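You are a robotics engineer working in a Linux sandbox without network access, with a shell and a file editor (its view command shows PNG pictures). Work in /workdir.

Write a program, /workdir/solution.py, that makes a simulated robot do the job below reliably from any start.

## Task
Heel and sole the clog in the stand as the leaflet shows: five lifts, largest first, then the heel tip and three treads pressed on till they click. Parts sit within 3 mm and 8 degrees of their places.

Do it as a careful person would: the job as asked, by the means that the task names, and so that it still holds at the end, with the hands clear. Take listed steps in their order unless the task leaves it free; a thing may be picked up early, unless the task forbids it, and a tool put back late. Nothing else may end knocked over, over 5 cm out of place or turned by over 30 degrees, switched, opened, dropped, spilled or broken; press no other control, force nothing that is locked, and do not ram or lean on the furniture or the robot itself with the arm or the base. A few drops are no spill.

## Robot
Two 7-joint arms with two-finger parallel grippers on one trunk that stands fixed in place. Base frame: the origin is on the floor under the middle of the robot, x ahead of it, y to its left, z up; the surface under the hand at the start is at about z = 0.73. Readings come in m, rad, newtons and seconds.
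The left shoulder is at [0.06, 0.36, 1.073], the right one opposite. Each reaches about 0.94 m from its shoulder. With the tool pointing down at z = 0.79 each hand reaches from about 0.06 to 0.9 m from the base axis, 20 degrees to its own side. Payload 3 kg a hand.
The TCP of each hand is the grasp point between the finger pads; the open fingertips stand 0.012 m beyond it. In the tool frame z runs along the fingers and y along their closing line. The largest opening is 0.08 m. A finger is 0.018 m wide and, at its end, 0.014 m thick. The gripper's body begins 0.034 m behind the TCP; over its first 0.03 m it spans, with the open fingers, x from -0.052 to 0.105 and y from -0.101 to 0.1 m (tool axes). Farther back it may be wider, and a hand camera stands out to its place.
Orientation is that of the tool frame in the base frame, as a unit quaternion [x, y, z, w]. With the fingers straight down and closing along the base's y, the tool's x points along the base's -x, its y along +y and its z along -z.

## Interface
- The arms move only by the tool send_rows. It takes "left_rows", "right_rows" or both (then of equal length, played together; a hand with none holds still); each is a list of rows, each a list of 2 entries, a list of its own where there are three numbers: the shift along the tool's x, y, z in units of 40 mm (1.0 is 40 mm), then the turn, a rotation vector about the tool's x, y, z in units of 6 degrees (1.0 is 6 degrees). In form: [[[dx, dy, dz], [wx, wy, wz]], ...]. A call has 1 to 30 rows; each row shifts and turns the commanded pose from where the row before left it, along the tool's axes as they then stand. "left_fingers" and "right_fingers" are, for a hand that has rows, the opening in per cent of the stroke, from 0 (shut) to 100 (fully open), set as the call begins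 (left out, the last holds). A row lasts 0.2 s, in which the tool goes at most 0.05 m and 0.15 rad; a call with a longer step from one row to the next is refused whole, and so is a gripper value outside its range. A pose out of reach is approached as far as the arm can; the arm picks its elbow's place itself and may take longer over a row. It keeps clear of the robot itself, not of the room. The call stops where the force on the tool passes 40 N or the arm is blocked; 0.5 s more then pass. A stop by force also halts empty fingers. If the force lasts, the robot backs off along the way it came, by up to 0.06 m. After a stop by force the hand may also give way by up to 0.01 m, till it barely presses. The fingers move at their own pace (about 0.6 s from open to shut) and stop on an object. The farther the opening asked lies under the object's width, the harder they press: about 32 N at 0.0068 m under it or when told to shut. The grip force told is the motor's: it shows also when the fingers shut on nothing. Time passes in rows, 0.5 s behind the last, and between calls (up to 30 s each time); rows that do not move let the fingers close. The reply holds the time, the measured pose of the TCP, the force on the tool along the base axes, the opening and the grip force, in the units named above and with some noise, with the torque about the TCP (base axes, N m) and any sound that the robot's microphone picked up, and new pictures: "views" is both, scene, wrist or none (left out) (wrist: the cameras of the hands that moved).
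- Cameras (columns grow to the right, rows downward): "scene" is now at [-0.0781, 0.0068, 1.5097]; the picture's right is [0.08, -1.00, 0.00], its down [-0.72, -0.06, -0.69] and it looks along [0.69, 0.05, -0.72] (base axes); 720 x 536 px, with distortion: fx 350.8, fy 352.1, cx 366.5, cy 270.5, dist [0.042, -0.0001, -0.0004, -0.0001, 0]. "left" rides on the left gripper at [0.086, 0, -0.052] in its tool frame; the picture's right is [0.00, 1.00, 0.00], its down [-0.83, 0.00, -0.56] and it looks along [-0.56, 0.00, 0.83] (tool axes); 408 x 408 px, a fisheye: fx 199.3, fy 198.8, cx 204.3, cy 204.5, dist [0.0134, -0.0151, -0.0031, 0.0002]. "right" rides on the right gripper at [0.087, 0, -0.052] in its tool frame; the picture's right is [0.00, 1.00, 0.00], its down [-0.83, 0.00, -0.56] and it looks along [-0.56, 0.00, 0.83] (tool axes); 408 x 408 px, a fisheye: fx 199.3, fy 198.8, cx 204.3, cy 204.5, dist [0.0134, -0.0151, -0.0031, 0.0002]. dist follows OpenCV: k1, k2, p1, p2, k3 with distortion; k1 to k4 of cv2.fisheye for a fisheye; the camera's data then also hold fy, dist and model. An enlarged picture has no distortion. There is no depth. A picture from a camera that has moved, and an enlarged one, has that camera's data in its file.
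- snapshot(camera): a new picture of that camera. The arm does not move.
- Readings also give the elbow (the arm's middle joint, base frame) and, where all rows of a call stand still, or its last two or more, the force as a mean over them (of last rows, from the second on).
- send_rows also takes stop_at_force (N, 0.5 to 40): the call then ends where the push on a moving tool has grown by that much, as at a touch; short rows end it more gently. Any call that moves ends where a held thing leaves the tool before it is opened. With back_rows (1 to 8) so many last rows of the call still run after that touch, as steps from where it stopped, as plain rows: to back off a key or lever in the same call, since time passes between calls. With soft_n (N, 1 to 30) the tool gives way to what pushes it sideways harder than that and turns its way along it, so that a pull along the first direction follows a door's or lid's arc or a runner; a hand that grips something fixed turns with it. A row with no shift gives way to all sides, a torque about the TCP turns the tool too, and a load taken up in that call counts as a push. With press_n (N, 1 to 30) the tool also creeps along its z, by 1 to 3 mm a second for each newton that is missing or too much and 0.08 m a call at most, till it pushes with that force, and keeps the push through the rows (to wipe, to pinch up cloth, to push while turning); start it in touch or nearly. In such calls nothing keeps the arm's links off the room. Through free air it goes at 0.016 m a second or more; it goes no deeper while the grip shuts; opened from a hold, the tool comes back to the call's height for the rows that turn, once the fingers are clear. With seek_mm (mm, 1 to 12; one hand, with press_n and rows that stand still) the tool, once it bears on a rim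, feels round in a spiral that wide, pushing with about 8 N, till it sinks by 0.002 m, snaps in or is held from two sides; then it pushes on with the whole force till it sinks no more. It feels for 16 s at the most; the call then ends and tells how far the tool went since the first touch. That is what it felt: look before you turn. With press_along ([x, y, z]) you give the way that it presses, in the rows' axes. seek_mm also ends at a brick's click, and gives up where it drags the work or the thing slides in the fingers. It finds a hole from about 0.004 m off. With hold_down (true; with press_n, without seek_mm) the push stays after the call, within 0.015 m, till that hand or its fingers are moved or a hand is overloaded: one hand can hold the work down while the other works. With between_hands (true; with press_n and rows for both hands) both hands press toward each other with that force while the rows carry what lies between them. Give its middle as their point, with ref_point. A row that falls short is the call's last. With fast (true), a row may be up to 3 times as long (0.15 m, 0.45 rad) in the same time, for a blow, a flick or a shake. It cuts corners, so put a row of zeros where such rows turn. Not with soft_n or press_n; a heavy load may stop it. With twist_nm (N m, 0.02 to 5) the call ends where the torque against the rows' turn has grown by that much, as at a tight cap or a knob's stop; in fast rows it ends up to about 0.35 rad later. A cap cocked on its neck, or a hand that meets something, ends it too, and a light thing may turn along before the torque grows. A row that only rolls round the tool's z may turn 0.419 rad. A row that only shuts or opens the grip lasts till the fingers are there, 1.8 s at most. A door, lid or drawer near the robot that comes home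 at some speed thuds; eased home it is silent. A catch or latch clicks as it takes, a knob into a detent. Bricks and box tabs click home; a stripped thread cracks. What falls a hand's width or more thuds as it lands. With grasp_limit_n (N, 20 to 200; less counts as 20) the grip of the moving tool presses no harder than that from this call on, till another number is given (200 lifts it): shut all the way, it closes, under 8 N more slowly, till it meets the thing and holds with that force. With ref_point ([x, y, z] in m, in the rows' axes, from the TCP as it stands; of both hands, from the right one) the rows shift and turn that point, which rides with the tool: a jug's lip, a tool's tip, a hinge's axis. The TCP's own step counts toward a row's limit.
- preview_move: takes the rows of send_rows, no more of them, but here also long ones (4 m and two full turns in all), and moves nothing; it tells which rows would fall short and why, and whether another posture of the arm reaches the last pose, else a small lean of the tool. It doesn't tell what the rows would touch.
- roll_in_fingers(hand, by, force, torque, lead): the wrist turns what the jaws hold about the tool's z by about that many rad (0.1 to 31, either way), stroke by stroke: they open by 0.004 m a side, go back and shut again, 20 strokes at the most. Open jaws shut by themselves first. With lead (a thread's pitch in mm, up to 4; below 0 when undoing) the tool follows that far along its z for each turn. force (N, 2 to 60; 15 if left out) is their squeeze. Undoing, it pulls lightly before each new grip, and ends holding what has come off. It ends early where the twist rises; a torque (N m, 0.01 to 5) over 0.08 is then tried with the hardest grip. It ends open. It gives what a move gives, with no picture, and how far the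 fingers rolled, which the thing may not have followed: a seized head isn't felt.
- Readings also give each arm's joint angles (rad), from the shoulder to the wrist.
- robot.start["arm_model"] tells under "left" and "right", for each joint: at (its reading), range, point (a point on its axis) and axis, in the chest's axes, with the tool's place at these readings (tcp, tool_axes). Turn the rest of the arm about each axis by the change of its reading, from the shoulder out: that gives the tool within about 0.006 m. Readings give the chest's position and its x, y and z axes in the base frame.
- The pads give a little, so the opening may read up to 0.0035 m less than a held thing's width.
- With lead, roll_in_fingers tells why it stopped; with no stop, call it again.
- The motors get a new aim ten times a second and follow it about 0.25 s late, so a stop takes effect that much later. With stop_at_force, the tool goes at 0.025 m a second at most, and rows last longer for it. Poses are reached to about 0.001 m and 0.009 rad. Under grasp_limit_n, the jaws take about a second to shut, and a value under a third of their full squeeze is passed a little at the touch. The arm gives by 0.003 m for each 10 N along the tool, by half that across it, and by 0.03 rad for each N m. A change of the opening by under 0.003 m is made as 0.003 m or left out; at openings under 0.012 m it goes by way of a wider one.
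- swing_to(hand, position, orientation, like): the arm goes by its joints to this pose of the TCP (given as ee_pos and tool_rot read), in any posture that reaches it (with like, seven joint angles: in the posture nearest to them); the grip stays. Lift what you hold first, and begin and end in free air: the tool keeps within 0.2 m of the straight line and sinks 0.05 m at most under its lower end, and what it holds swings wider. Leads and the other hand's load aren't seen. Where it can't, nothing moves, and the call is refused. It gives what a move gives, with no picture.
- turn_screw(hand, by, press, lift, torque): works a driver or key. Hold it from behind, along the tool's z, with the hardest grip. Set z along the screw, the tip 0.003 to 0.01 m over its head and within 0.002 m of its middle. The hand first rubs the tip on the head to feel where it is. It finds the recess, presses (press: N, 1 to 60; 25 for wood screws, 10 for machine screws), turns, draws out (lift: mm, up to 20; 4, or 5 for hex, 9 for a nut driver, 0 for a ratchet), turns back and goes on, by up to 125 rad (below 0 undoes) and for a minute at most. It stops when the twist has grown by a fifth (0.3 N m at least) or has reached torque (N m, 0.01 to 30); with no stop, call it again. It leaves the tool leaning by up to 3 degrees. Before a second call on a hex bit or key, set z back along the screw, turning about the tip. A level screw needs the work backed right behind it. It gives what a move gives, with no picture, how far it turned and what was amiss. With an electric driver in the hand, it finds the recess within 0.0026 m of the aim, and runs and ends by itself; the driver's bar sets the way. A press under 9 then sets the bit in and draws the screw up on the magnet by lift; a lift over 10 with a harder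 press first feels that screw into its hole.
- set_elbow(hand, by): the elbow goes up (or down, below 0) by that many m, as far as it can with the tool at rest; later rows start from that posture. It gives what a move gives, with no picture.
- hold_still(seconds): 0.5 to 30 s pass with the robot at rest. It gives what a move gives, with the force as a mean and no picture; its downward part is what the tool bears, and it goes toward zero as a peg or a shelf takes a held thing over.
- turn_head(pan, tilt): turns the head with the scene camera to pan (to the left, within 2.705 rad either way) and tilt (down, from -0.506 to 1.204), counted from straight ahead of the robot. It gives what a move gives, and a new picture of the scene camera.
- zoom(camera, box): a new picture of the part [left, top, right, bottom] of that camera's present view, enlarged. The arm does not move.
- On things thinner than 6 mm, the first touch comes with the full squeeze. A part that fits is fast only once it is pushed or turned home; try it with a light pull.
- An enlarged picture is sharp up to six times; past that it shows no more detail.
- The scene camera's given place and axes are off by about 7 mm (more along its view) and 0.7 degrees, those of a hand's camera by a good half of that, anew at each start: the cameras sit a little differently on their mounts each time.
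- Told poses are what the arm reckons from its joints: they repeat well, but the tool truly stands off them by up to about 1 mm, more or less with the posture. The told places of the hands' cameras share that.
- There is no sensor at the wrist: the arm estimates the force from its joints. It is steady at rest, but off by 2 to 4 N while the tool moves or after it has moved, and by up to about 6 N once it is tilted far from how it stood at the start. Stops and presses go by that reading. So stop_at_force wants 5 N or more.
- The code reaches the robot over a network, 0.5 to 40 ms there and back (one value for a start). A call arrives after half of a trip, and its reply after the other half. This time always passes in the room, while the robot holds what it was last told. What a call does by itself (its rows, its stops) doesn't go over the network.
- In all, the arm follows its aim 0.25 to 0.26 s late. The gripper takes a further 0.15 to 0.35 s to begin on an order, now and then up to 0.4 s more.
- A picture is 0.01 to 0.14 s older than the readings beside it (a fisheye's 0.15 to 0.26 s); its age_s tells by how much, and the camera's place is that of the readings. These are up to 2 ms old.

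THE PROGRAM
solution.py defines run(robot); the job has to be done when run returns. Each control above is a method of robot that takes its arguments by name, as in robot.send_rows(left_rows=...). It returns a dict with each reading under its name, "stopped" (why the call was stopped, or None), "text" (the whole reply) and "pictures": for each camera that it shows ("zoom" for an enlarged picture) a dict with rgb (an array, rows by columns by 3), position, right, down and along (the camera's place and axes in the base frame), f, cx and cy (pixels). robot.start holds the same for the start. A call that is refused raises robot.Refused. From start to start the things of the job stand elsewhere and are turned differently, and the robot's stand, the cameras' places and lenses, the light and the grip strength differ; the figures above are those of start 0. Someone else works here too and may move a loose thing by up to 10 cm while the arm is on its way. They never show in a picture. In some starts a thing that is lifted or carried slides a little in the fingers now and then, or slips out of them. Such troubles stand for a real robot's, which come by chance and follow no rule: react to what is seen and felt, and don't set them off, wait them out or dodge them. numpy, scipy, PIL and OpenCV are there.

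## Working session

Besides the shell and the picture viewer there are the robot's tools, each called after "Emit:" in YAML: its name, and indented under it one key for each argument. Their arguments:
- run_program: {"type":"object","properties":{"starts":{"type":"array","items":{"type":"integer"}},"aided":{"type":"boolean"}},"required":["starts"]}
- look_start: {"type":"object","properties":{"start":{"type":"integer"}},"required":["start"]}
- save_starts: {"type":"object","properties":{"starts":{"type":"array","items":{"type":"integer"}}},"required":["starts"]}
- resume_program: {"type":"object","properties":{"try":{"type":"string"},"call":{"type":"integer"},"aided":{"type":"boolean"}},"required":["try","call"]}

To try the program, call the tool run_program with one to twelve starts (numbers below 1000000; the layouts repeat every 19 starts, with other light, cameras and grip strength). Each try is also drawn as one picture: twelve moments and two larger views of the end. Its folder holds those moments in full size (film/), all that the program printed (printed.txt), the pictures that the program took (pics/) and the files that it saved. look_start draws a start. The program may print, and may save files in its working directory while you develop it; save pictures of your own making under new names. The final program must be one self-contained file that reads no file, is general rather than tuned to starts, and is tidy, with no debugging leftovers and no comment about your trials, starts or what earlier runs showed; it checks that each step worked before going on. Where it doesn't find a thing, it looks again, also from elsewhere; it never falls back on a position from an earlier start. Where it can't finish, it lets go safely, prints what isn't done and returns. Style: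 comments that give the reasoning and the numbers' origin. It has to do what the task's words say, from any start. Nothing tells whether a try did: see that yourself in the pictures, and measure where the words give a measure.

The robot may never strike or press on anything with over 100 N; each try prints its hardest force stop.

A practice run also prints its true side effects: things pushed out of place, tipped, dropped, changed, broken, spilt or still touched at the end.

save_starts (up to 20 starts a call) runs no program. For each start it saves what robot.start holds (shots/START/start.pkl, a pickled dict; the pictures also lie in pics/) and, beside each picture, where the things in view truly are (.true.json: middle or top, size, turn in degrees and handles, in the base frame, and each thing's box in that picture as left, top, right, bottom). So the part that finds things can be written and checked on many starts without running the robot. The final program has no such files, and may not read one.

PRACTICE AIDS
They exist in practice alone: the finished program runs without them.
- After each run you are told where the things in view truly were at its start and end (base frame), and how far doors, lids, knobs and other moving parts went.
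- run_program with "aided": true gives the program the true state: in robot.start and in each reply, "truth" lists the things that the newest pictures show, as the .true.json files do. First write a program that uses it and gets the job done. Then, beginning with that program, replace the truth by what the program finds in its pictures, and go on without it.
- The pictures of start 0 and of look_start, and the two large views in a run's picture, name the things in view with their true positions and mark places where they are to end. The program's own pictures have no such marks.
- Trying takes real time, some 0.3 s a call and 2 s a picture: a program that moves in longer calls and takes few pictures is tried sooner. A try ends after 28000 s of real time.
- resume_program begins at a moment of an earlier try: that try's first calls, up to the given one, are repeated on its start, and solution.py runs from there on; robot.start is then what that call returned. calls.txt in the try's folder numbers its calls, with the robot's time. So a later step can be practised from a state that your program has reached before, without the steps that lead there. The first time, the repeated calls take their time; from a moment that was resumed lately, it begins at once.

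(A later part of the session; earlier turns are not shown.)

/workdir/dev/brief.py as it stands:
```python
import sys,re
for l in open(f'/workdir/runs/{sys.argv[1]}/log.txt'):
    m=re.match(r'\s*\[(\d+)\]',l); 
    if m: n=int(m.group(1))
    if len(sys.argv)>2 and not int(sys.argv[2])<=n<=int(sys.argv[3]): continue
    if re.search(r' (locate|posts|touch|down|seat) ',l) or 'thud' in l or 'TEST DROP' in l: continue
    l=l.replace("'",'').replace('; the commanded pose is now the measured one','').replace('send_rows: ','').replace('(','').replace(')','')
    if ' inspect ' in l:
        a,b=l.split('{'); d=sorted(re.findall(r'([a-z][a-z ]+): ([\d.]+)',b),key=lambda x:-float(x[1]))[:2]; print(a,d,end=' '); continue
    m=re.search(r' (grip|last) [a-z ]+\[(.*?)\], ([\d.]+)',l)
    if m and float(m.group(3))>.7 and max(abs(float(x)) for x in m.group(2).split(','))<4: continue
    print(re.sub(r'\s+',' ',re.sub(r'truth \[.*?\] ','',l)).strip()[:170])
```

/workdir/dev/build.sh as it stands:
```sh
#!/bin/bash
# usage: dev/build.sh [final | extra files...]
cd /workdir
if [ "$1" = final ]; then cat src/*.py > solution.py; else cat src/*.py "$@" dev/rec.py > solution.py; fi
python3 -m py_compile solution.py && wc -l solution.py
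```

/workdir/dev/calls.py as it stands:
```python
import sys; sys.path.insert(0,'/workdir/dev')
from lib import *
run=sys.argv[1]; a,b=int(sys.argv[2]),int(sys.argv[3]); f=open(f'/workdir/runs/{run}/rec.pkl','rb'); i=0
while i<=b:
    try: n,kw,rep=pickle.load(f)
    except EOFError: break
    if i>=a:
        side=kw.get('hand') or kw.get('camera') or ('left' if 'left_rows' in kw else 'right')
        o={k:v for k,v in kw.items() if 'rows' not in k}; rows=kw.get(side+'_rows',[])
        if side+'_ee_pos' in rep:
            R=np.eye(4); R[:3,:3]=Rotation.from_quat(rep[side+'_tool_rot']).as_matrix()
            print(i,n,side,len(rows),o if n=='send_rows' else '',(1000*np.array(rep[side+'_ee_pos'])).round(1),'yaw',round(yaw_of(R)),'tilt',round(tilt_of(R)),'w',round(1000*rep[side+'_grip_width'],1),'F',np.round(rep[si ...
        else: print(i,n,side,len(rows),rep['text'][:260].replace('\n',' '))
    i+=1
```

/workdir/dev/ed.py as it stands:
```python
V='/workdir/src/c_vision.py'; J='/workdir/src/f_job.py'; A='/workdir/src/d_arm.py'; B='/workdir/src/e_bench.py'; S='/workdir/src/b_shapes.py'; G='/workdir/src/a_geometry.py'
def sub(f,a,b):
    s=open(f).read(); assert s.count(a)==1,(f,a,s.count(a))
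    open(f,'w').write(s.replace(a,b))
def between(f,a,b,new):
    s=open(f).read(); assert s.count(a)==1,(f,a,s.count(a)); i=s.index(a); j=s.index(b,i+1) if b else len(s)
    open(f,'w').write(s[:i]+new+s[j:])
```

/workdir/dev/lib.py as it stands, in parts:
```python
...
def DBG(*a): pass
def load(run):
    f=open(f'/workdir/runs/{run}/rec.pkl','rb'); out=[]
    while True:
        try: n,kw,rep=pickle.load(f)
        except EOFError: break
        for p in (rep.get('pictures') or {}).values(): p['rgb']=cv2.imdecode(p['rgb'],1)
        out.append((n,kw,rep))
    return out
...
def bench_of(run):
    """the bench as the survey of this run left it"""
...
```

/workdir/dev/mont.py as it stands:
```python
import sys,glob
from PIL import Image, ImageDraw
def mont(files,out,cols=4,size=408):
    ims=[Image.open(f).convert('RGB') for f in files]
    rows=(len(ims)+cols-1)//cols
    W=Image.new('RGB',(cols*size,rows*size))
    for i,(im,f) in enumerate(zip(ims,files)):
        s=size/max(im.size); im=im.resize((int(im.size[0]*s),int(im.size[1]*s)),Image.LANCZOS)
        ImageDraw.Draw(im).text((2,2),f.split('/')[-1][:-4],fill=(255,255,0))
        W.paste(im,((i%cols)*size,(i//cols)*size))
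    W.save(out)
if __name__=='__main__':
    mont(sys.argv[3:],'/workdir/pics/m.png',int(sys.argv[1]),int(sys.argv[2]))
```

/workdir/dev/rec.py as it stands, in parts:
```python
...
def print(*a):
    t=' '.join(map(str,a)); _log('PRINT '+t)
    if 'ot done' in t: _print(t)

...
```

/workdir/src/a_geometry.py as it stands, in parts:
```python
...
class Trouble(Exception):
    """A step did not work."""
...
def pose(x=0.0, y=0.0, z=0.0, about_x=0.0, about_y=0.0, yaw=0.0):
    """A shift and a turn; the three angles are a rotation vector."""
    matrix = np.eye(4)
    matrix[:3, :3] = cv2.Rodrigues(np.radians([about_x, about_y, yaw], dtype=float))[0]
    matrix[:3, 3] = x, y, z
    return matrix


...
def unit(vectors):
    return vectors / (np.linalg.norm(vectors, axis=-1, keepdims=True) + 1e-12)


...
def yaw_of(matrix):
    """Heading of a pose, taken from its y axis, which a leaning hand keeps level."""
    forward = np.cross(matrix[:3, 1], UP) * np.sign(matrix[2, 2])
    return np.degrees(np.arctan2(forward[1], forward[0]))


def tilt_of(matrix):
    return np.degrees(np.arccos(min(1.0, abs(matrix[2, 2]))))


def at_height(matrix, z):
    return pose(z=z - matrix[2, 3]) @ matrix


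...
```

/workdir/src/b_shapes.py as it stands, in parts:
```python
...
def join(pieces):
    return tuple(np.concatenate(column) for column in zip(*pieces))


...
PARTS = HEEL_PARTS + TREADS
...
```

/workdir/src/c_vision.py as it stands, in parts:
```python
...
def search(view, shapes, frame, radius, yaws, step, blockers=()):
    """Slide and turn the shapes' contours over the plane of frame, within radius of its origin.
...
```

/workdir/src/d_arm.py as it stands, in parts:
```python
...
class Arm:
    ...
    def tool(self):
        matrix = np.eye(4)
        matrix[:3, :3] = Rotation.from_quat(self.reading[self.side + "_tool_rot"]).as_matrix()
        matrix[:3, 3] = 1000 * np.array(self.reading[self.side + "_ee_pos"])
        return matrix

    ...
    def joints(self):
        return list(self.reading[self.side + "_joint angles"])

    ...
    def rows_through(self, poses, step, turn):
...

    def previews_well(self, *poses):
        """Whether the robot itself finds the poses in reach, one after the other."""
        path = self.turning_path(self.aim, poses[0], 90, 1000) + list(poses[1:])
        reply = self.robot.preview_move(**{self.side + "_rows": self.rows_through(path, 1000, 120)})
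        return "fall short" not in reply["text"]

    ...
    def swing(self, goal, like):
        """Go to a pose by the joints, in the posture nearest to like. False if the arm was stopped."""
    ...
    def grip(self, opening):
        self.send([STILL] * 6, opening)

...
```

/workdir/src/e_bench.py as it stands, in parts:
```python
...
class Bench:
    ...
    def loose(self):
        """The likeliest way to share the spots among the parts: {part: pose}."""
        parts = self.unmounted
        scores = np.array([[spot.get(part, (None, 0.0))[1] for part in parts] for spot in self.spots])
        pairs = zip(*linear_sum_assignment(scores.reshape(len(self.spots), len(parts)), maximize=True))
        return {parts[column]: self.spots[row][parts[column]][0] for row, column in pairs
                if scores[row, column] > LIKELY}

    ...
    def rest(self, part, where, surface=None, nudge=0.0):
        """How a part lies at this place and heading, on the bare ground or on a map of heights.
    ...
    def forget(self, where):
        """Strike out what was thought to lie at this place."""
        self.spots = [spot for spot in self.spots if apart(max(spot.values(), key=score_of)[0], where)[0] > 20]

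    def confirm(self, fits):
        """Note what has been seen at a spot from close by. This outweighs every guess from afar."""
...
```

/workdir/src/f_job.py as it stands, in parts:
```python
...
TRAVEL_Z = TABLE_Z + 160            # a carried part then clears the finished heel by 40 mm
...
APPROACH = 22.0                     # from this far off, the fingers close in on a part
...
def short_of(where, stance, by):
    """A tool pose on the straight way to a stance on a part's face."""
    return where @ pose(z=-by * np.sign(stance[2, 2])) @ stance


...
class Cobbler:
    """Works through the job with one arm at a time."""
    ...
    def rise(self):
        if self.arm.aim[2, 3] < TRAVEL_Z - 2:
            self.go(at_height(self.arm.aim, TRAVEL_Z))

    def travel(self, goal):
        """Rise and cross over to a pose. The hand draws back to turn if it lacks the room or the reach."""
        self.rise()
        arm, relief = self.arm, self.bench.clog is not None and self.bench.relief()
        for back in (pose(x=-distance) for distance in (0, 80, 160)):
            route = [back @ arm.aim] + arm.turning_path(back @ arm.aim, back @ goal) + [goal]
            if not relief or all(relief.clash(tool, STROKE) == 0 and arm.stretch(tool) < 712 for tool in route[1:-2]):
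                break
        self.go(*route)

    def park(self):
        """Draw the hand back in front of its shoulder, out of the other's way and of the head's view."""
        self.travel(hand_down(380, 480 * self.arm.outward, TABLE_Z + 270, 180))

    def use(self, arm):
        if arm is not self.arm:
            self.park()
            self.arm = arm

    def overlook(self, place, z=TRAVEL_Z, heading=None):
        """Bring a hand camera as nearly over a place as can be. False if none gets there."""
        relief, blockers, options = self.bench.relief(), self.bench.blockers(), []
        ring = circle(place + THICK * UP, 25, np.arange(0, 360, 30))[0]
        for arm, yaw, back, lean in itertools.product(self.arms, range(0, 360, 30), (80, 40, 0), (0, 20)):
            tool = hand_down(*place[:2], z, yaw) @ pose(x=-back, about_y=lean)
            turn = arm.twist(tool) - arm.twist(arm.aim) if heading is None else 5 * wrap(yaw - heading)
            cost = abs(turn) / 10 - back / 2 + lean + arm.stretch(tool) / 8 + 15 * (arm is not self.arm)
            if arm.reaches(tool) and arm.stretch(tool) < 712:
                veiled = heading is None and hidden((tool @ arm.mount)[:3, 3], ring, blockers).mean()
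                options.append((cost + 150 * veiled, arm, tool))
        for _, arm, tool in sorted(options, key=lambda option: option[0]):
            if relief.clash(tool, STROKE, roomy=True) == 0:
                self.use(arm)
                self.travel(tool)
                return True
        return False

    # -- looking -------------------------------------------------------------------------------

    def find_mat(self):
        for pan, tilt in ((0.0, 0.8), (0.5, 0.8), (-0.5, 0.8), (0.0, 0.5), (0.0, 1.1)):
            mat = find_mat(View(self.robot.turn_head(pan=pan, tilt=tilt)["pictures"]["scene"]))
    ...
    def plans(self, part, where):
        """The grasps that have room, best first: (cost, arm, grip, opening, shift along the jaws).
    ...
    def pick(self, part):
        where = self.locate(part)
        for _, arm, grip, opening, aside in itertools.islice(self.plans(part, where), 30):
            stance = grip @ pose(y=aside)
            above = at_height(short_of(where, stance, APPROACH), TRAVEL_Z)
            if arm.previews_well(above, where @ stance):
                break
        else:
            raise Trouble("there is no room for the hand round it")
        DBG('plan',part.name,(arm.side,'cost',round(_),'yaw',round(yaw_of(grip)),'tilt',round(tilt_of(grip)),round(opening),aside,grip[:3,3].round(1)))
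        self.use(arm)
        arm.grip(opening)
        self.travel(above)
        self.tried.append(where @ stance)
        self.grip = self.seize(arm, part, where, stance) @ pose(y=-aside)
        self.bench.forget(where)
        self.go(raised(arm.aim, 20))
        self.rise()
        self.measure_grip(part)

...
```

```bash
cd /workdir; cat > dev/joints.py <<'EOF'
import sys; sys.path.insert(0,'/workdir/dev')
import pickle,glob,numpy as np
np.set_printoptions(precision=2,suppress=True,linewidth=200)
for f in sorted(sum((glob.glob(f'/workdir/runs/{r}_start*/rec.pkl') for r in sys.argv[1:]),[])):
    F=open(f,'rb'); i=0; P={'left':[],'right':[]}; pv=[]
    while True:
        try: n,kw,rep=pickle.load(F)
        except EOFError: break
        if i==0 and 'r' not in globals(): r=1; print([np.round(x,2).tolist() for x in rep['arm_model']['left']['range']])
        if 'left_ee_pos' in rep:
            for s in P: P[s].append((i,*rep[s+'_joint angles'],rep[s+'_elbow'][2],*rep[s+'_ee_pos']))
        elif n=='preview_move' and 'short' in rep['text']: pv.append('other' if 'other arm' in rep['text'] else 'reach')
        i+=1
    out=[]
    for s,p in P.items():
        p=np.array(p); parked=p[(abs(p[:,9]-.38)<.005)&(abs(abs(p[:,10])-.48)<.005)]
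        out.append('%s q1 %.1f..%.1f q3 %.1f..%.1f elbow %.2f parkq1 %.1f..%.1f'%(s[0],p[:,1].min(),p[:,1].max(),p[:,3].min(),p[:,3].max(),p[:,8].min(),parked[:,1].min(),parked[:,1].max()))
    print(f.split('/')[-2],' | '.join(out),{k:pv.count(k) for k in set(pv)})
EOF
python3 dev/joints.py 022 023 020;  python3 dev/calls.py 023_start20 0 125 j | grep -E 'send_rows left' | awk '{print}' | cut -c1-160 | sed -n '1,22p'
```

```text
[[-2.86, 2.86], [-1.73, 1.73], [-2.86, 2.86], [0.1, 3.04], [-2.86, 2.86], [-0.58, 3.12], [-3.65, 2.08]]
020_start12 l q1 -2.6..1.0 q3 -0.8..2.4 elbow 1.06 parkq1 -2.6..0.4 | r q1 -2.6..1.0 q3 -0.7..2.5 elbow 1.17 parkq1 -2.6..0.2 {'other': 12}
020_start15 l q1 -2.2..0.8 q3 -0.5..2.7 elbow 1.03 parkq1 -1.4..-0.1 | r q1 -0.7..2.7 q3 -2.4..0.6 elbow 1.09 parkq1 -0.7..2.0 {'other': 33}
022_start11 l q1 -0.3..0.8 q3 -0.4..0.7 elbow 1.04 parkq1 -0.1..0.0 | r q1 -0.4..0.6 q3 -0.2..0.4 elbow 1.21 parkq1 -0.4..-0.1 {'other': 28}
022_start13 l q1 -0.3..0.9 q3 -0.5..0.5 elbow 1.10 parkq1 -0.3..-0.1 | r q1 -2.6..0.3 q3 -0.2..2.7 elbow 1.19 parkq1 -2.6..-0.2 {'other': 3}
022_start14 l q1 -0.2..2.0 q3 -1.5..0.4 elbow 1.14 parkq1 -0.2..0.1 | r q1 -0.3..2.1 q3 -1.5..0.2 elbow 1.13 parkq1 -0.3..0.2 {'other': 1}
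022_start16 l q1 -0.1..0.8 q3 -0.6..0.3 elbow 1.14 parkq1 -0.1..-0.1 | r q1 -0.5..0.4 q3 -0.2..0.5 elbow 1.28 parkq1 -0.5..-0.1 {'other': 4}
022_start17 l q1 -0.3..1.2 q3 -0.7..0.6 elbow 1.13 parkq1 -0.2..-0.2 | r q1 -0.3..0.4 q3 -0.3..0.3 elbow 1.29 parkq1 -0.3..-0.1 {}
022_start18 l q1 -0.1..2.1 q3 -2.4..0.3 elbow 1.11 parkq1 -0.1..2.1 | r q1 -2.2..0.6 q3 -0.2..2.2 elbow 1.16 parkq1 -1.4..-0.2 {'other': 31, 'reach': 1}
022_start31 l q1 -0.2..0.9 q3 -0.9..0.3 elbow 1.09 parkq1 -0.1..0.3 | r q1 -0.4..0.4 q3 -0.2..0.3 elbow 1.28 parkq1 -0.4..-0.2 {'other': 11}
022_start7 l q1 -0.3..0.6 q3 -0.4..0.7 elbow 1.04 parkq1 -0.1..0.0 | r q1 -0.5..0.4 q3 -0.2..0.5 elbow 1.05 parkq1 -0.5..-0.1 {'other': 18}
023_start20 l q1 -0.2..2.9 q3 -2.1..0.5 elbow 1.01 parkq1 -0.1..0.9 | r q1 -0.9..0.4 q3 -0.2..0.9 elbow 1.02 parkq1 -0.9..-0.2 {'other': 61, 'reach': 1}
023_start22 l q1 -1.0..0.5 q3 -0.2..0.8 elbow 1.08 parkq1 -1.0..-0.1 | r q1 -0.5..0.7 q3 -0.5..0.4 elbow 1.24 parkq1 -0.5..0.1 {}
023_start26 l q1 -0.7..2.1 q3 -2.5..0.7 elbow 1.04 parkq1 -0.7..2.1 | r q1 -2.6..0.7 q3 -0.6..2.2 elbow 1.04 parkq1 -2.6..0.2 {'other': 117}
023_start29 l q1 -0.1..0.9 q3 -0.9..0.3 elbow 1.18 parkq1 -0.1..-0.1 | r q1 -2.1..0.5 q3 -0.5..2.5 elbow 1.18 parkq1 -1.2..-0.1 {}
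023_start32 l q1 -0.4..0.8 q3 -0.5..0.8 elbow 1.10 parkq1 -0.4..-0.1 | r q1 -1.0..0.4 q3 -0.3..0.9 elbow 1.30 parkq1 -1.0..-0.2 {'other': 12}
023_start7 l q1 -0.3..0.9 q3 -0.9..0.7 elbow 1.05 parkq1 -0.1..0.6 | r q1 -2.8..0.2 q3 -0.2..2.7 elbow 1.02 parkq1 -1.5..-0.1 {'other': 208}
1 send_rows left 16 {} [ 379.5  480.3 1000.1] yaw -180 tilt 0 w 80.0 F [1. 1. 1.] J [-0.12 -0.57 -0.26  2.8  -0.18  0.9  -0.22]  
17 send_rows left 22 {} [ 685.1  -65.4 1040.6] yaw -180 tilt 0 w 80.0 F [1. 2. 0.] J [ 0.47  0.76  0.21  1.03 -0.15  1.36  0.66]  
19 send_rows left 10 {} [595.2   5.3 950.5] yaw -180 tilt 0 w 80.0 F [0. 1. 2.] J [ 0.38  0.42  0.22  1.83 -0.12  0.91  0.66]  
21 send_rows left 12 {} [595.4 234.3 950.5] yaw -180 tilt 0 w 80.0 F [1. 2. 0.] J [ 0.11  0.16  0.12  2.2  -0.03  0.78  0.25]  
23 send_rows left 30 {} [730.6 234.1 950.3] yaw 6 tilt 0 w 80.0 F [1. 0. 0.] J [-0.21  0.58  0.48  1.63 -0.3   1.01 -2.68]  
24 send_rows left 6 {} [734.8 234.1 950.4] yaw 0 tilt 0 w 80.0 F [-1.  0.  1.] J [-0.22  0.6   0.49  1.61 -0.32  1.02 -2.77]  
26 send_rows left 14 {} [734.7 -15.3 950.5] yaw 0 tilt 0 w 80.0 F [2. 0. 1.] J [ 0.24  0.93  0.48  1.03 -0.4   1.26 -2.48]  
28 send_rows left 10 {} [688.4 -61.8 890.2] yaw 0 tilt 0 w 80.0 F [-0.  0.  1.] J [ 0.28  0.93  0.48  1.2  -0.42  1.1  -2.36]  
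60 send_rows left 6 {'left_fingers': 100.0} [688.4 -61.8 890.2] yaw 0 tilt 0 w 80.0 F [-0.  0.  1.] J [ 0.28  0.93  0.48  1.2  -0.42  1.1  -2.36]  
61 send_rows left 30 {} [688.3 -62.4 950.1] yaw -180 tilt 0 w 80.0 F [ 0. -1.  1.] J [ 0.6   0.8  -0.02  1.18  0.01  1.16  0.59]  
62 send_rows left 3 {} [688.2 -62.4 950. ] yaw -180 tilt 0 w 80.0 F [ 0. -1.  1.] J [ 0.6   0.8  -0.02  1.18  0.01  1.16  0.59]  
64 send_rows left 22 {} [378.5 479.5 998.9] yaw -180 tilt 0 w 80.0 F [ 1. -1. -0.] J [ 0.06 -0.61 -0.44  2.8  -0.31  0.92 -0.12]  
102 send_rows left 30 {} [773.  140.9 888.9] yaw 30 tilt 0 w 80.0 F [1. 0. 2.] J [ 0.39  0.83 -0.13  1.3   0.11  1.02 -2.37]  
105 send_rows left 6 {'left_fingers': 81.12500000000001} [773.  140.9 888.9] yaw 30 tilt 0 w 65.0 F [1. 0. 2.] J [ 0.39  0.83 -0.13  1.3   0.11  1.02 -2.37]  
106 send_rows left 12 {} [835.1 177.3 889.1] yaw 17 tilt 40 w 65.0 F [0. 1. 0.] J [ 0.65  0.88 -0.5   1.56 -0.23  0.22 -2.2 ]  
107 send_rows left 27 {'stop_at_force': 8.0} [835.4 177.5 776.8] yaw 17 tilt 40 w 65.0 F [ 2. -0.  1.] J [ 0.64  1.13 -0.52  1.44 -0.18  0.11 -2.13]  
109 send_rows left 7 {'stop_at_force': 8.0} [835.5 177.2 768.5] yaw 17 tilt 40 w 65.0 F [2. 0. 2.] J [ 0.64  1.15 -0.52  1.43 -0.18  0.11 -2.13]  
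110 send_rows left 12 {'stop_at_force': 8.0} [835.5 176.8 754.9] yaw 17 tilt 40 w 65.0 F [0. 0. 1.] J [ 0.64  1.19 -0.52  1.4  -0.19  0.11 -2.11]  
111 send_rows left 6 {'left_fingers': 0.0} [835.5 176.9 754.8] yaw 17 tilt 40 w 53.0 F [0. 0. 1.] J [ 0.64  1.19 -0.52  1.4  -0.19  0.11 -2.11]  
112 send_rows left 5 {} [835.2 177.6 774.2] yaw 17 tilt 40 w 53.0 F [ 1.  1. -0.] J [ 0.64  1.14 -0.52  1.44 -0.2   0.12 -2.12]  
113 send_rows left 7 {} [835.3 177.1 889.9] yaw 17 tilt 40 w 53.0 F [1. 3. 0.] J [ 0.66  0.88 -0.51  1.56 -0.23  0.23 -2.21]  
115 send_rows left 10 {} [761.4 107.6 890.7] yaw 17 tilt 41 w 53.0 F [-1.  0.  0.] J [ 0.96  0.81 -0.68  1.78 -0.3   0.19 -2.  ]  
```

```bash
cd /workdir; python3 dev/calls.py 022_start13 0 340 j | grep -E 'send_rows right' | python3 -c "
import sys,re
last=None
for l in sys.stdin:
    J=[float(x) for x in re.search(r'J \[(.*?)\]',l)[1].split()]
    if last is None or abs(J[2]-last[2])>.2: print(l.split()[0],re.search(r'\} (\[.*?tilt \d+)',l)[1],J); last=J
"
```

```text
2 [ 380.2 -479.9 1000. ] yaw -180 tilt 0 [-0.16, -0.56, -0.21, 2.8, -0.14, 0.9, -0.25]
4 [ 570.1 -115.5 1039.6] yaw -180 tilt 0 [0.19, 0.09, 0.26, 2.05, -0.03, 1.01, 0.47]
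8 [ 479.7 -415.7  949.2] yaw -180 tilt 0 [-0.07, -0.18, -0.07, 2.62, -0.02, 0.7, -0.12]
13 [ 619.4 -164.7  949.6] yaw 0 tilt 0 [0.19, 0.28, 0.15, 2.04, -0.06, 0.83, -2.76]
202 [ 690.9 -134.6  951.1] yaw -90 tilt 0 [-0.11, 0.55, 0.53, 1.69, -0.32, 0.98, -1.03]
204 [ 691.2 -134.4  951.2] yaw 0 tilt 0 [-0.32, 0.65, 0.81, 1.68, -0.53, 1.04, -2.48]
206 [ 723.4 -125.5  951.3] yaw 167 tilt 0 [0.17, 0.61, 0.21, 1.52, -0.14, 1.03, 0.65]
209 [ 673.4 -203.9  891.4] yaw 90 tilt 0 [0.29, 0.48, -0.04, 1.9, 0.02, 0.77, 1.81]
213 [ 686.6 -132.   891.2] yaw -79 tilt 0 [-0.13, 0.65, 0.56, 1.72, -0.42, 0.89, -1.16]
263 [ 410.1 -191.8  890.3] yaw -44 tilt 11 [-0.4, -0.17, 0.87, 2.75, 0.66, 0.54, -2.49]
264 [ 411.9 -191.1  760.7] yaw -44 tilt 11 [-0.17, 0.41, 0.51, 2.72, 0.1, 0.04, -2.17]
268 [ 412.1 -190.8  890.9] yaw -44 tilt 12 [-0.54, -0.2, 1.01, 2.74, 0.71, 0.57, -2.53]
273 [ 410.4 -189.2  890.4] yaw -44 tilt 0 [-0.71, -0.3, 1.26, 2.73, 0.54, 0.57, -2.3]
274 [ 410.  -189.6  768.4] yaw -44 tilt 0 [-1.85, -0.44, 2.52, 2.62, 1.03, 0.29, -2.67]
280 [ 409.9 -189.1  889.7] yaw -44 tilt 0 [-0.74, -0.31, 1.29, 2.73, 0.57, 0.59, -2.33]
282 [ 529.6 -166.9  890.2] yaw 0 tilt 1 [-1.74, -0.32, 2.16, 2.36, 0.46, 0.64, -3.07]
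300 [ 472.8 -266.9  890.4] yaw 159 tilt 7 [-2.19, 0.07, 2.38, 2.73, -0.23, 0.35, 0.77]
301 [ 471.2 -266.9  769.2] yaw 159 tilt 7 [-2.25, -0.45, 2.7, 2.57, 1.14, 0.13, -0.26]
304 [ 475.1 -265.8  747.7] yaw 159 tilt 7 [-2.02, -0.62, 2.5, 2.48, 1.43, 0.29, -0.45]
307 [ 475.7 -266.1  890.2] yaw 159 tilt 7 [-1.19, -0.35, 1.55, 2.67, 0.71, 0.47, 0.1]
309 [ 523.9 -119.6  891. ] yaw -25 tilt 1 [-1.92, -0.29, 2.4, 2.31, 0.34, 0.64, -2.48]
325 [ 426.1 -334.9  891. ] yaw 0 tilt 0 [-2.19, 0.28, 2.16, 2.81, -0.46, 0.55, -2.75]
331 [ 505.6 -335.1  773.1] yaw 121 tilt 0 [-2.28, -0.51, 2.49, 2.47, 0.9, 0.39, 0.43]
337 [ 506.5 -335.   890.5] yaw 121 tilt 0 [-1.62, -0.27, 1.73, 2.56, 0.5, 0.59, 0.73]
339 [576.4 -86.7 889.9] yaw -91 tilt 2 [-2.0, -0.44, 2.48, 2.1, 0.39, 0.69, -1.31]
```

```bash
cd /workdir; python3 dev/brief.py 023_start26 195 400 | cut -c1-200; sed -n '/\[24[0-9]\]/,/\[262\]/p' runs/023_start26/log.txt | cut -c1-200;  python3 dev/mont.py 4 350 $(ls runs/023_start26/d2[4-9]*.jpg runs/023_start26/d3[0-2]*.jpg | tail -12)
```

```text
[196] plan small lift left, cost, 8, yaw, 90, tilt, 0, 76, 8, [ 1.5, 0. , 14.5]
[219] inspect smallest lift  [('smallest lift', '1.0'), ('ball tread', '0.3')] rel [-275. 111. 5.] tilt 0
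[220] plan smallest lift left, cost, 18, yaw, 180, tilt, 0, 69, -8, [ 8. , 0. , 14.5]
[248] inspect heel tip  [('heel tip', '1.0'), ('toe plate', '0.25')] rel [ -8. 161. 4.] tilt 0
[249] plan heel tip right, cost, 97, yaw, 105, tilt, 30, 74, -8, [ 5.2, -5.7, 17.4]
[259] grip heel tip [-0.63, 2.32, 0.48, 3.32, -0.1 , 14.59], 1.0, 41.9
[259] setdown heel tip [570. , -70. , 730.81], 0, 0.0
[260] stopped=stopped in row 9 right hand: the held thing left the tool heard=None
PRINT heel tip: stopped in row 9 right hand: the held thing left the tool; trying again
[261] LOST [658. -82. 890.]
[300] inspect heel tip  [('heel tip', '0.42'), ('toe plate', '0.31')] rel [-55. -20. 63.] tilt 97
[302] inspect heel tip  [('front tread', '0.55'), ('heel tip', '0.42')] rel [-55. -20. 63.] tilt 97
[304] inspect heel tip  [('heel tip', '0.7'), ('ball tread', '0.37')] rel [-55. -20. 63.] tilt 97
[305] plan heel tip right, cost, 6, yaw, 0, tilt, 10, 49, 0, [ 6.2, 0. , 15.9]
[309] last heel tip [-0.52, 0.65, 0.28, 0.02, -0.58, -7.18], 0.2
PRINT heel tip: it has moved; trying again
[322] inspect heel tip  [('heel tip', '0.74'), ('toe plate', '0.5')] rel [-55. -20. 63.] tilt 97
[323] plan heel tip right, cost, 10, yaw, 0, tilt, 10, 65, 8, [ 6.2, 0. , 15.9]
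[327] last heel tip [-2.64, 0.8 , -1.68, -0.76, 1.72, -0.87], 0.15
PRINT heel tip: it has moved; trying again
[340] inspect heel tip  [('heel tip', '0.8'), ('ball tread', '0.46')] rel [-55. -20. 63.] tilt 97
[341] plan heel tip left, cost, 5, yaw, 180, tilt, 0, 49, 0, [ 8. , 0. , 14.5]
[346] last heel tip [-1.08, 2.28, -0.24, -0.35, -0.14, -1.47], 0.23
PRINT heel tip: it has moved; trying again
[361] inspect heel tip  [('heel tip', '0.65'), ('ball tread', '0.38')] rel [-55. -20. 63.] tilt 97
[363] plan heel tip left, cost, 8, yaw, 90, tilt, 0, 72, -8, [ 3.5, -0. , 14.5]
[367] last heel tip [ -1.74, 5.49, 0.58, -1.15, 1.39, -17.01], 0.38
PRINT heel tip: it has moved; trying again
[383] inspect heel tip  [('heel tip', '0.77'), ('front tread', '0.35')] rel [-55. -20. 63.] tilt 97
[384] plan heel tip left, cost, 6, yaw, 180, tilt, 0, 65, 8, [ 8. , -0. , 14.5]
[388] last heel tip [ 2.8 , 1.39, -1.17, 0.16, -0.02, 1.41], 0.13
PRINT heel tip: it has moved; trying again
[240] touch smallest lift (([ 0.1 ,  0.52, -9.98,  0.07, -0.13,  0.06]), (16.0), False)
[241] down smallest lift (([-0.09,  0.8 , -3.67,  0.07, -0.13,  0.06]), False, [-0.5, 0.1, 5.1])
[244] seat smallest lift (([ 0.18,  0.53,  0.22,  0.02, -0.43,  0.05]), 0.96)
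[244] locate heel tip 
[248] inspect heel tip {'heel tip': (1.0), 'toe plate': (0.25), 'front tread': (0.25)}
      truth [ 887. -113.  741.] rel [ -8. 161.   4.] tilt 0
[249] plan heel tip ('right', 'cost', 97, 'yaw', 105, 'tilt', 30, 74, -8, ([ 5.2, -5.7, 17.4]))
[253] last heel tip (([-0.3 ,  0.26,  0.19,  0.03, -0.38, -0.06]), 1.0)
[259] grip heel tip (([-0.63,  2.32,  0.48,  3.32, -0.1 , 14.59]), (1.0), 41.9)
[259] setdown heel tip (([570.  , -70.  , 730.81]), 0, 0.0)
   [260] send_rows: stopped=stopped in row 9 (right hand): the held thing left the tool; the commanded pose is now the measured one heard=None
PRINT heel tip: stopped in row 9 (right hand): the held thing left the tool; the commanded pose is now the measured one; trying again
[261] LOST  [658. -82. 890.]
[262] locate heel tip 
```

View /workdir/pics/m.png

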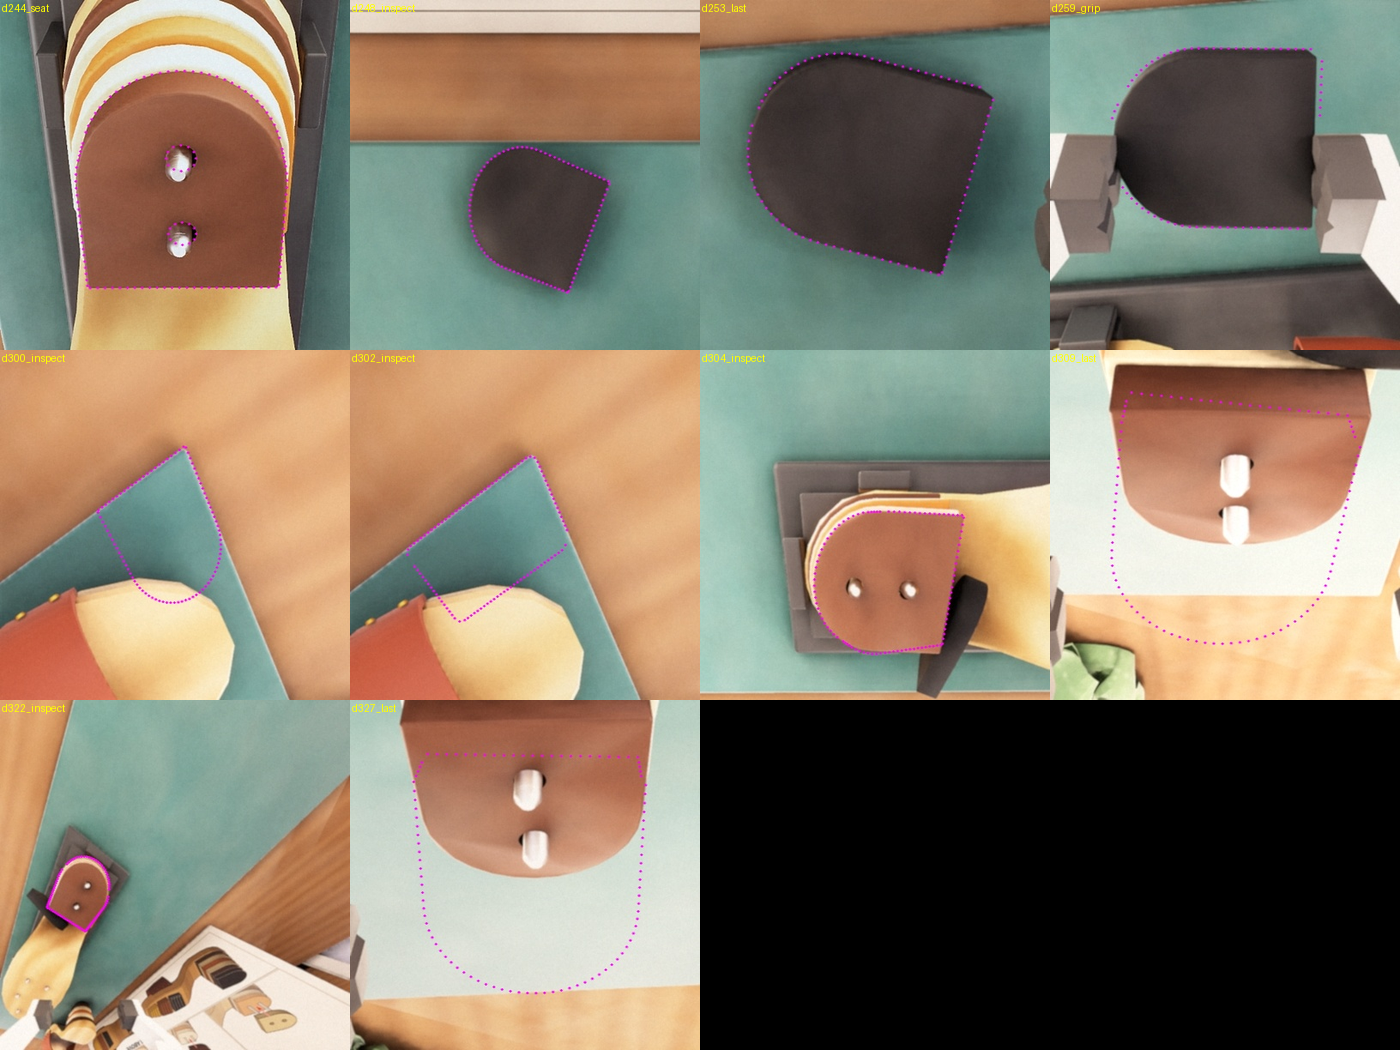

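```bash
cd /workdir; python3 - <<'EOF'
exec(open('dev/ed.py').read())
between(J,'''            above = at_height(short_of(where, stance, APPROACH), TRAVEL_Z)''','''        self.tried.append''','''            self.use(arm)
            arm.grip(opening)
            self.travel(at_height(short_of(where, stance, APPROACH), TRAVEL_Z))
            if arm.previews_well(where @ stance):
                break
        else:
            raise Trouble("there is no room for the hand round it")
        DBG('plan',part.name,(arm.side,'cost',round(_),'yaw',round(yaw_of(grip)),'tilt',round(tilt_of(grip)),round(opening),aside,grip[:3,3].round(1)))
''')
sub(J,"itertools.islice(self.plans(part, where), 30)","itertools.islice(self.plans(part, where), 10)")
between(A,'''    def previews_well''','''        return "fall short"''','''    def previews_well(self, goal):
        """Whether the robot itself finds a pose in reach."""
        reply = self.robot.preview_move(**{self.side + "_rows": self.rows_through([goal], 1000, 120)})
''')
between(J,'''    def travel(self, goal):''','''        arm, relief = self.arm, self.bench.clog is not''','''    def travel(self, goal):
        self.rise()
        # Where the upper arm passes upright, joints 1 and 3 can wind up against each other till
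        # one is at its limit. In that same posture they unwind with the tool nearly at rest.
        arm = self.arm
        if abs(arm.joints[2]) > 1.3:
            upright = at_height(arm.aim, TRAVEL_Z + 30)
            upright[:2, 3] = arm.shoulder[:2] + 455 * unit((arm.aim[:3, 3] - arm.shoulder)[:2])
            self.cross(upright)
            first, _, third, elbow, _, wrist, last = arm.joints
            arm.swing(upright, [first + third, 0.0, 0.0, elbow, 0.0, wrist, last])
            DBG('unwound','',(round(third,2),np.round(arm.joints,2)))
        self.cross(goal)

    def cross(self, goal):
        """Cross over to a pose. The hand draws back to turn if it lacks the room or the reach."""
''')
EOF
sed -n '254,257p' runs/023_start20/calls.txt | cut -c1-150
cat > dev/res.py <<'EOF'


# ---- dev: go on from a moment of an earlier try
def _resumed(robot,run,mounted):
    import pickle
    now=robot.start; st=pickle.load(open(f'/workdir/runs/{run}/rec.pkl','rb'))[2]
    for p in st['pictures'].values(): p['rgb']=cv2.imdecode(p['rgb'],1)
    robot.start=st; k=Cobbler(robot); now=robot.hold_still(seconds=0.5)
    d,m=pickle.load(open(f'/workdir/runs/{run}/bench.pkl','rb')); b=k.bench; by={p.name:p for p in PARTS}
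    b.__dict__.update(d); b.spots=[{by[n]:v for n,v in s.items()} for s in b.spots]
    for p,w in b.loose.items():
        if PARTS.index(p)<=mounted: b.confirm({p:(w,1.)}); b.forget(w)
    b.mounted=PARTS[:mounted]; k.surveyed=True
    for a in k.arms: a.reading=now; a.aim=a.tool; a.mount=m[a.side]
    k.arm=max(k.arms,key=lambda a:a.tool[0,3])
    return k
EOF
cat > dev/prep.py <<'EOF'
import sys,shutil; sys.path.insert(0,'/workdir/dev')
from lib import *
for run in sys.argv[1:]: bench_of(run); shutil.copy(f'/tmp/bench_{run}.pkl',f'/workdir/runs/{run}/bench.pkl')
EOF
export OMP_NUM_THREADS=1; python3 dev/prep.py 023_start20 & python3 dev/prep.py 023_start26; wait
cat > dev/x3.py <<'EOF'
def run(robot):
    k=_resumed(robot,'023_start20',3); a=k.arm
    DBG('j','',np.round(a.joints,2))
    k.park(); DBG('j','',np.round(a.joints,2))
EOF
dev/build.sh dev/res.py dev/x3.py
```

```text
254 497.7 s send_rows
255 499.4 s send_rows
256 500.4 s send_rows
257 501.1 s send_rows
1927 solution.py
```

Emit:
resume_program:
  try: "023_start20"
  call: 256
  aided: true

```text
start 20: the program ran to its end; ended at 512 s after 4 calls; force stops 0; side effects: clog lift4 is still touched; picture: runs/024_start20/film.png
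truly, at the start (base frame, m): largest heel lift middle [0.768, -0.061, 0.741], turned -97.0 degrees; large heel lift middle [0.844, 0.181, 0.741], turned -163.0 degrees; medium heel lift middle [0.661, 0.057, 0.741], turned -174.0 degrees; small heel lift middle [0.846, -0.083, 0.741], turned -94.0 degrees; smallest heel lift middle [0.63, 0.2, 0.741], turned 40.0 degrees; black heel tip middle [0.793, -0.166, 0.741], turned 70.0 degrees; ball tread middle [0.537, -0.363, 0.735], turned -131.0 degrees; front tread middle [0.651, -0.488, 0.74], turned -130.0 degrees; toe plate middle [0.678, -0.361, 0.741], turned -174.0 degrees; unfinished wooden clog middle [0.675, -0.12, 0.792], turned -90.0 degrees; iron shoe stand middle [0.675, -0.12, 0.774], turned -90.0 degrees; finished wooden clog middle [0.802, -0.345, 0.778], turned -90.0 degrees
truly, at the end (base frame, m): largest heel lift middle [0.675, -0.03, 0.781], turned -90.0 degrees; large heel lift middle [0.675, -0.031, 0.791], turned -90.0 degrees; medium heel lift middle [0.675, -0.033, 0.801], turned -90.0 degrees; small heel lift middle [0.372, 0.48, 0.991], turned 0.0 degrees; smallest heel lift middle [0.63, 0.2, 0.741], turned 40.0 degrees; black heel tip middle [0.793, -0.166, 0.741], turned 70.0 degrees; ball tread middle [0.537, -0.363, 0.735], turned -131.0 degrees; front tread middle [0.651, -0.488, 0.74], turned -130.0 degrees; toe plate middle [0.678, -0.361, 0.741], turned -174.0 degrees
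```

```bash
cd /workdir && ls && wc -l src/*.py && ls runs | tail -30 && grep -n "unwound\|^j\| j " runs/024_start20/log.txt | head -20
```

```text
__pycache__
dev
pics
runs
shots
solution.py
src
start0
  128 src/a_geometry.py
  285 src/b_shapes.py
  366 src/c_vision.py
  177 src/d_arm.py
  343 src/e_bench.py
  555 src/f_job.py
 1854 total
018_start10
018_start11
018_start4
018_start5
018_start6
018_start7
018_start8
018_start9
019_start0
019_start12
019_start16
019_start4
019_start9
020_start12
020_start15
022_start11
022_start13
022_start14
022_start16
022_start17
022_start18
022_start31
022_start7
023_start20
023_start22
023_start26
023_start29
023_start32
023_start7
024_start20
1:[1] j  [ 2.85 -1.55 -1.55  1.2  -1.56  1.59 -0.16]
2:[3] unwound  (-1.47, ([ 0.54, -0.02, -0.11,  2.55, -0.  ,  0.61, -0.64]))
3:[4] j  [-0.1  -0.58 -0.28  2.81 -0.19  0.9  -0.21]
```

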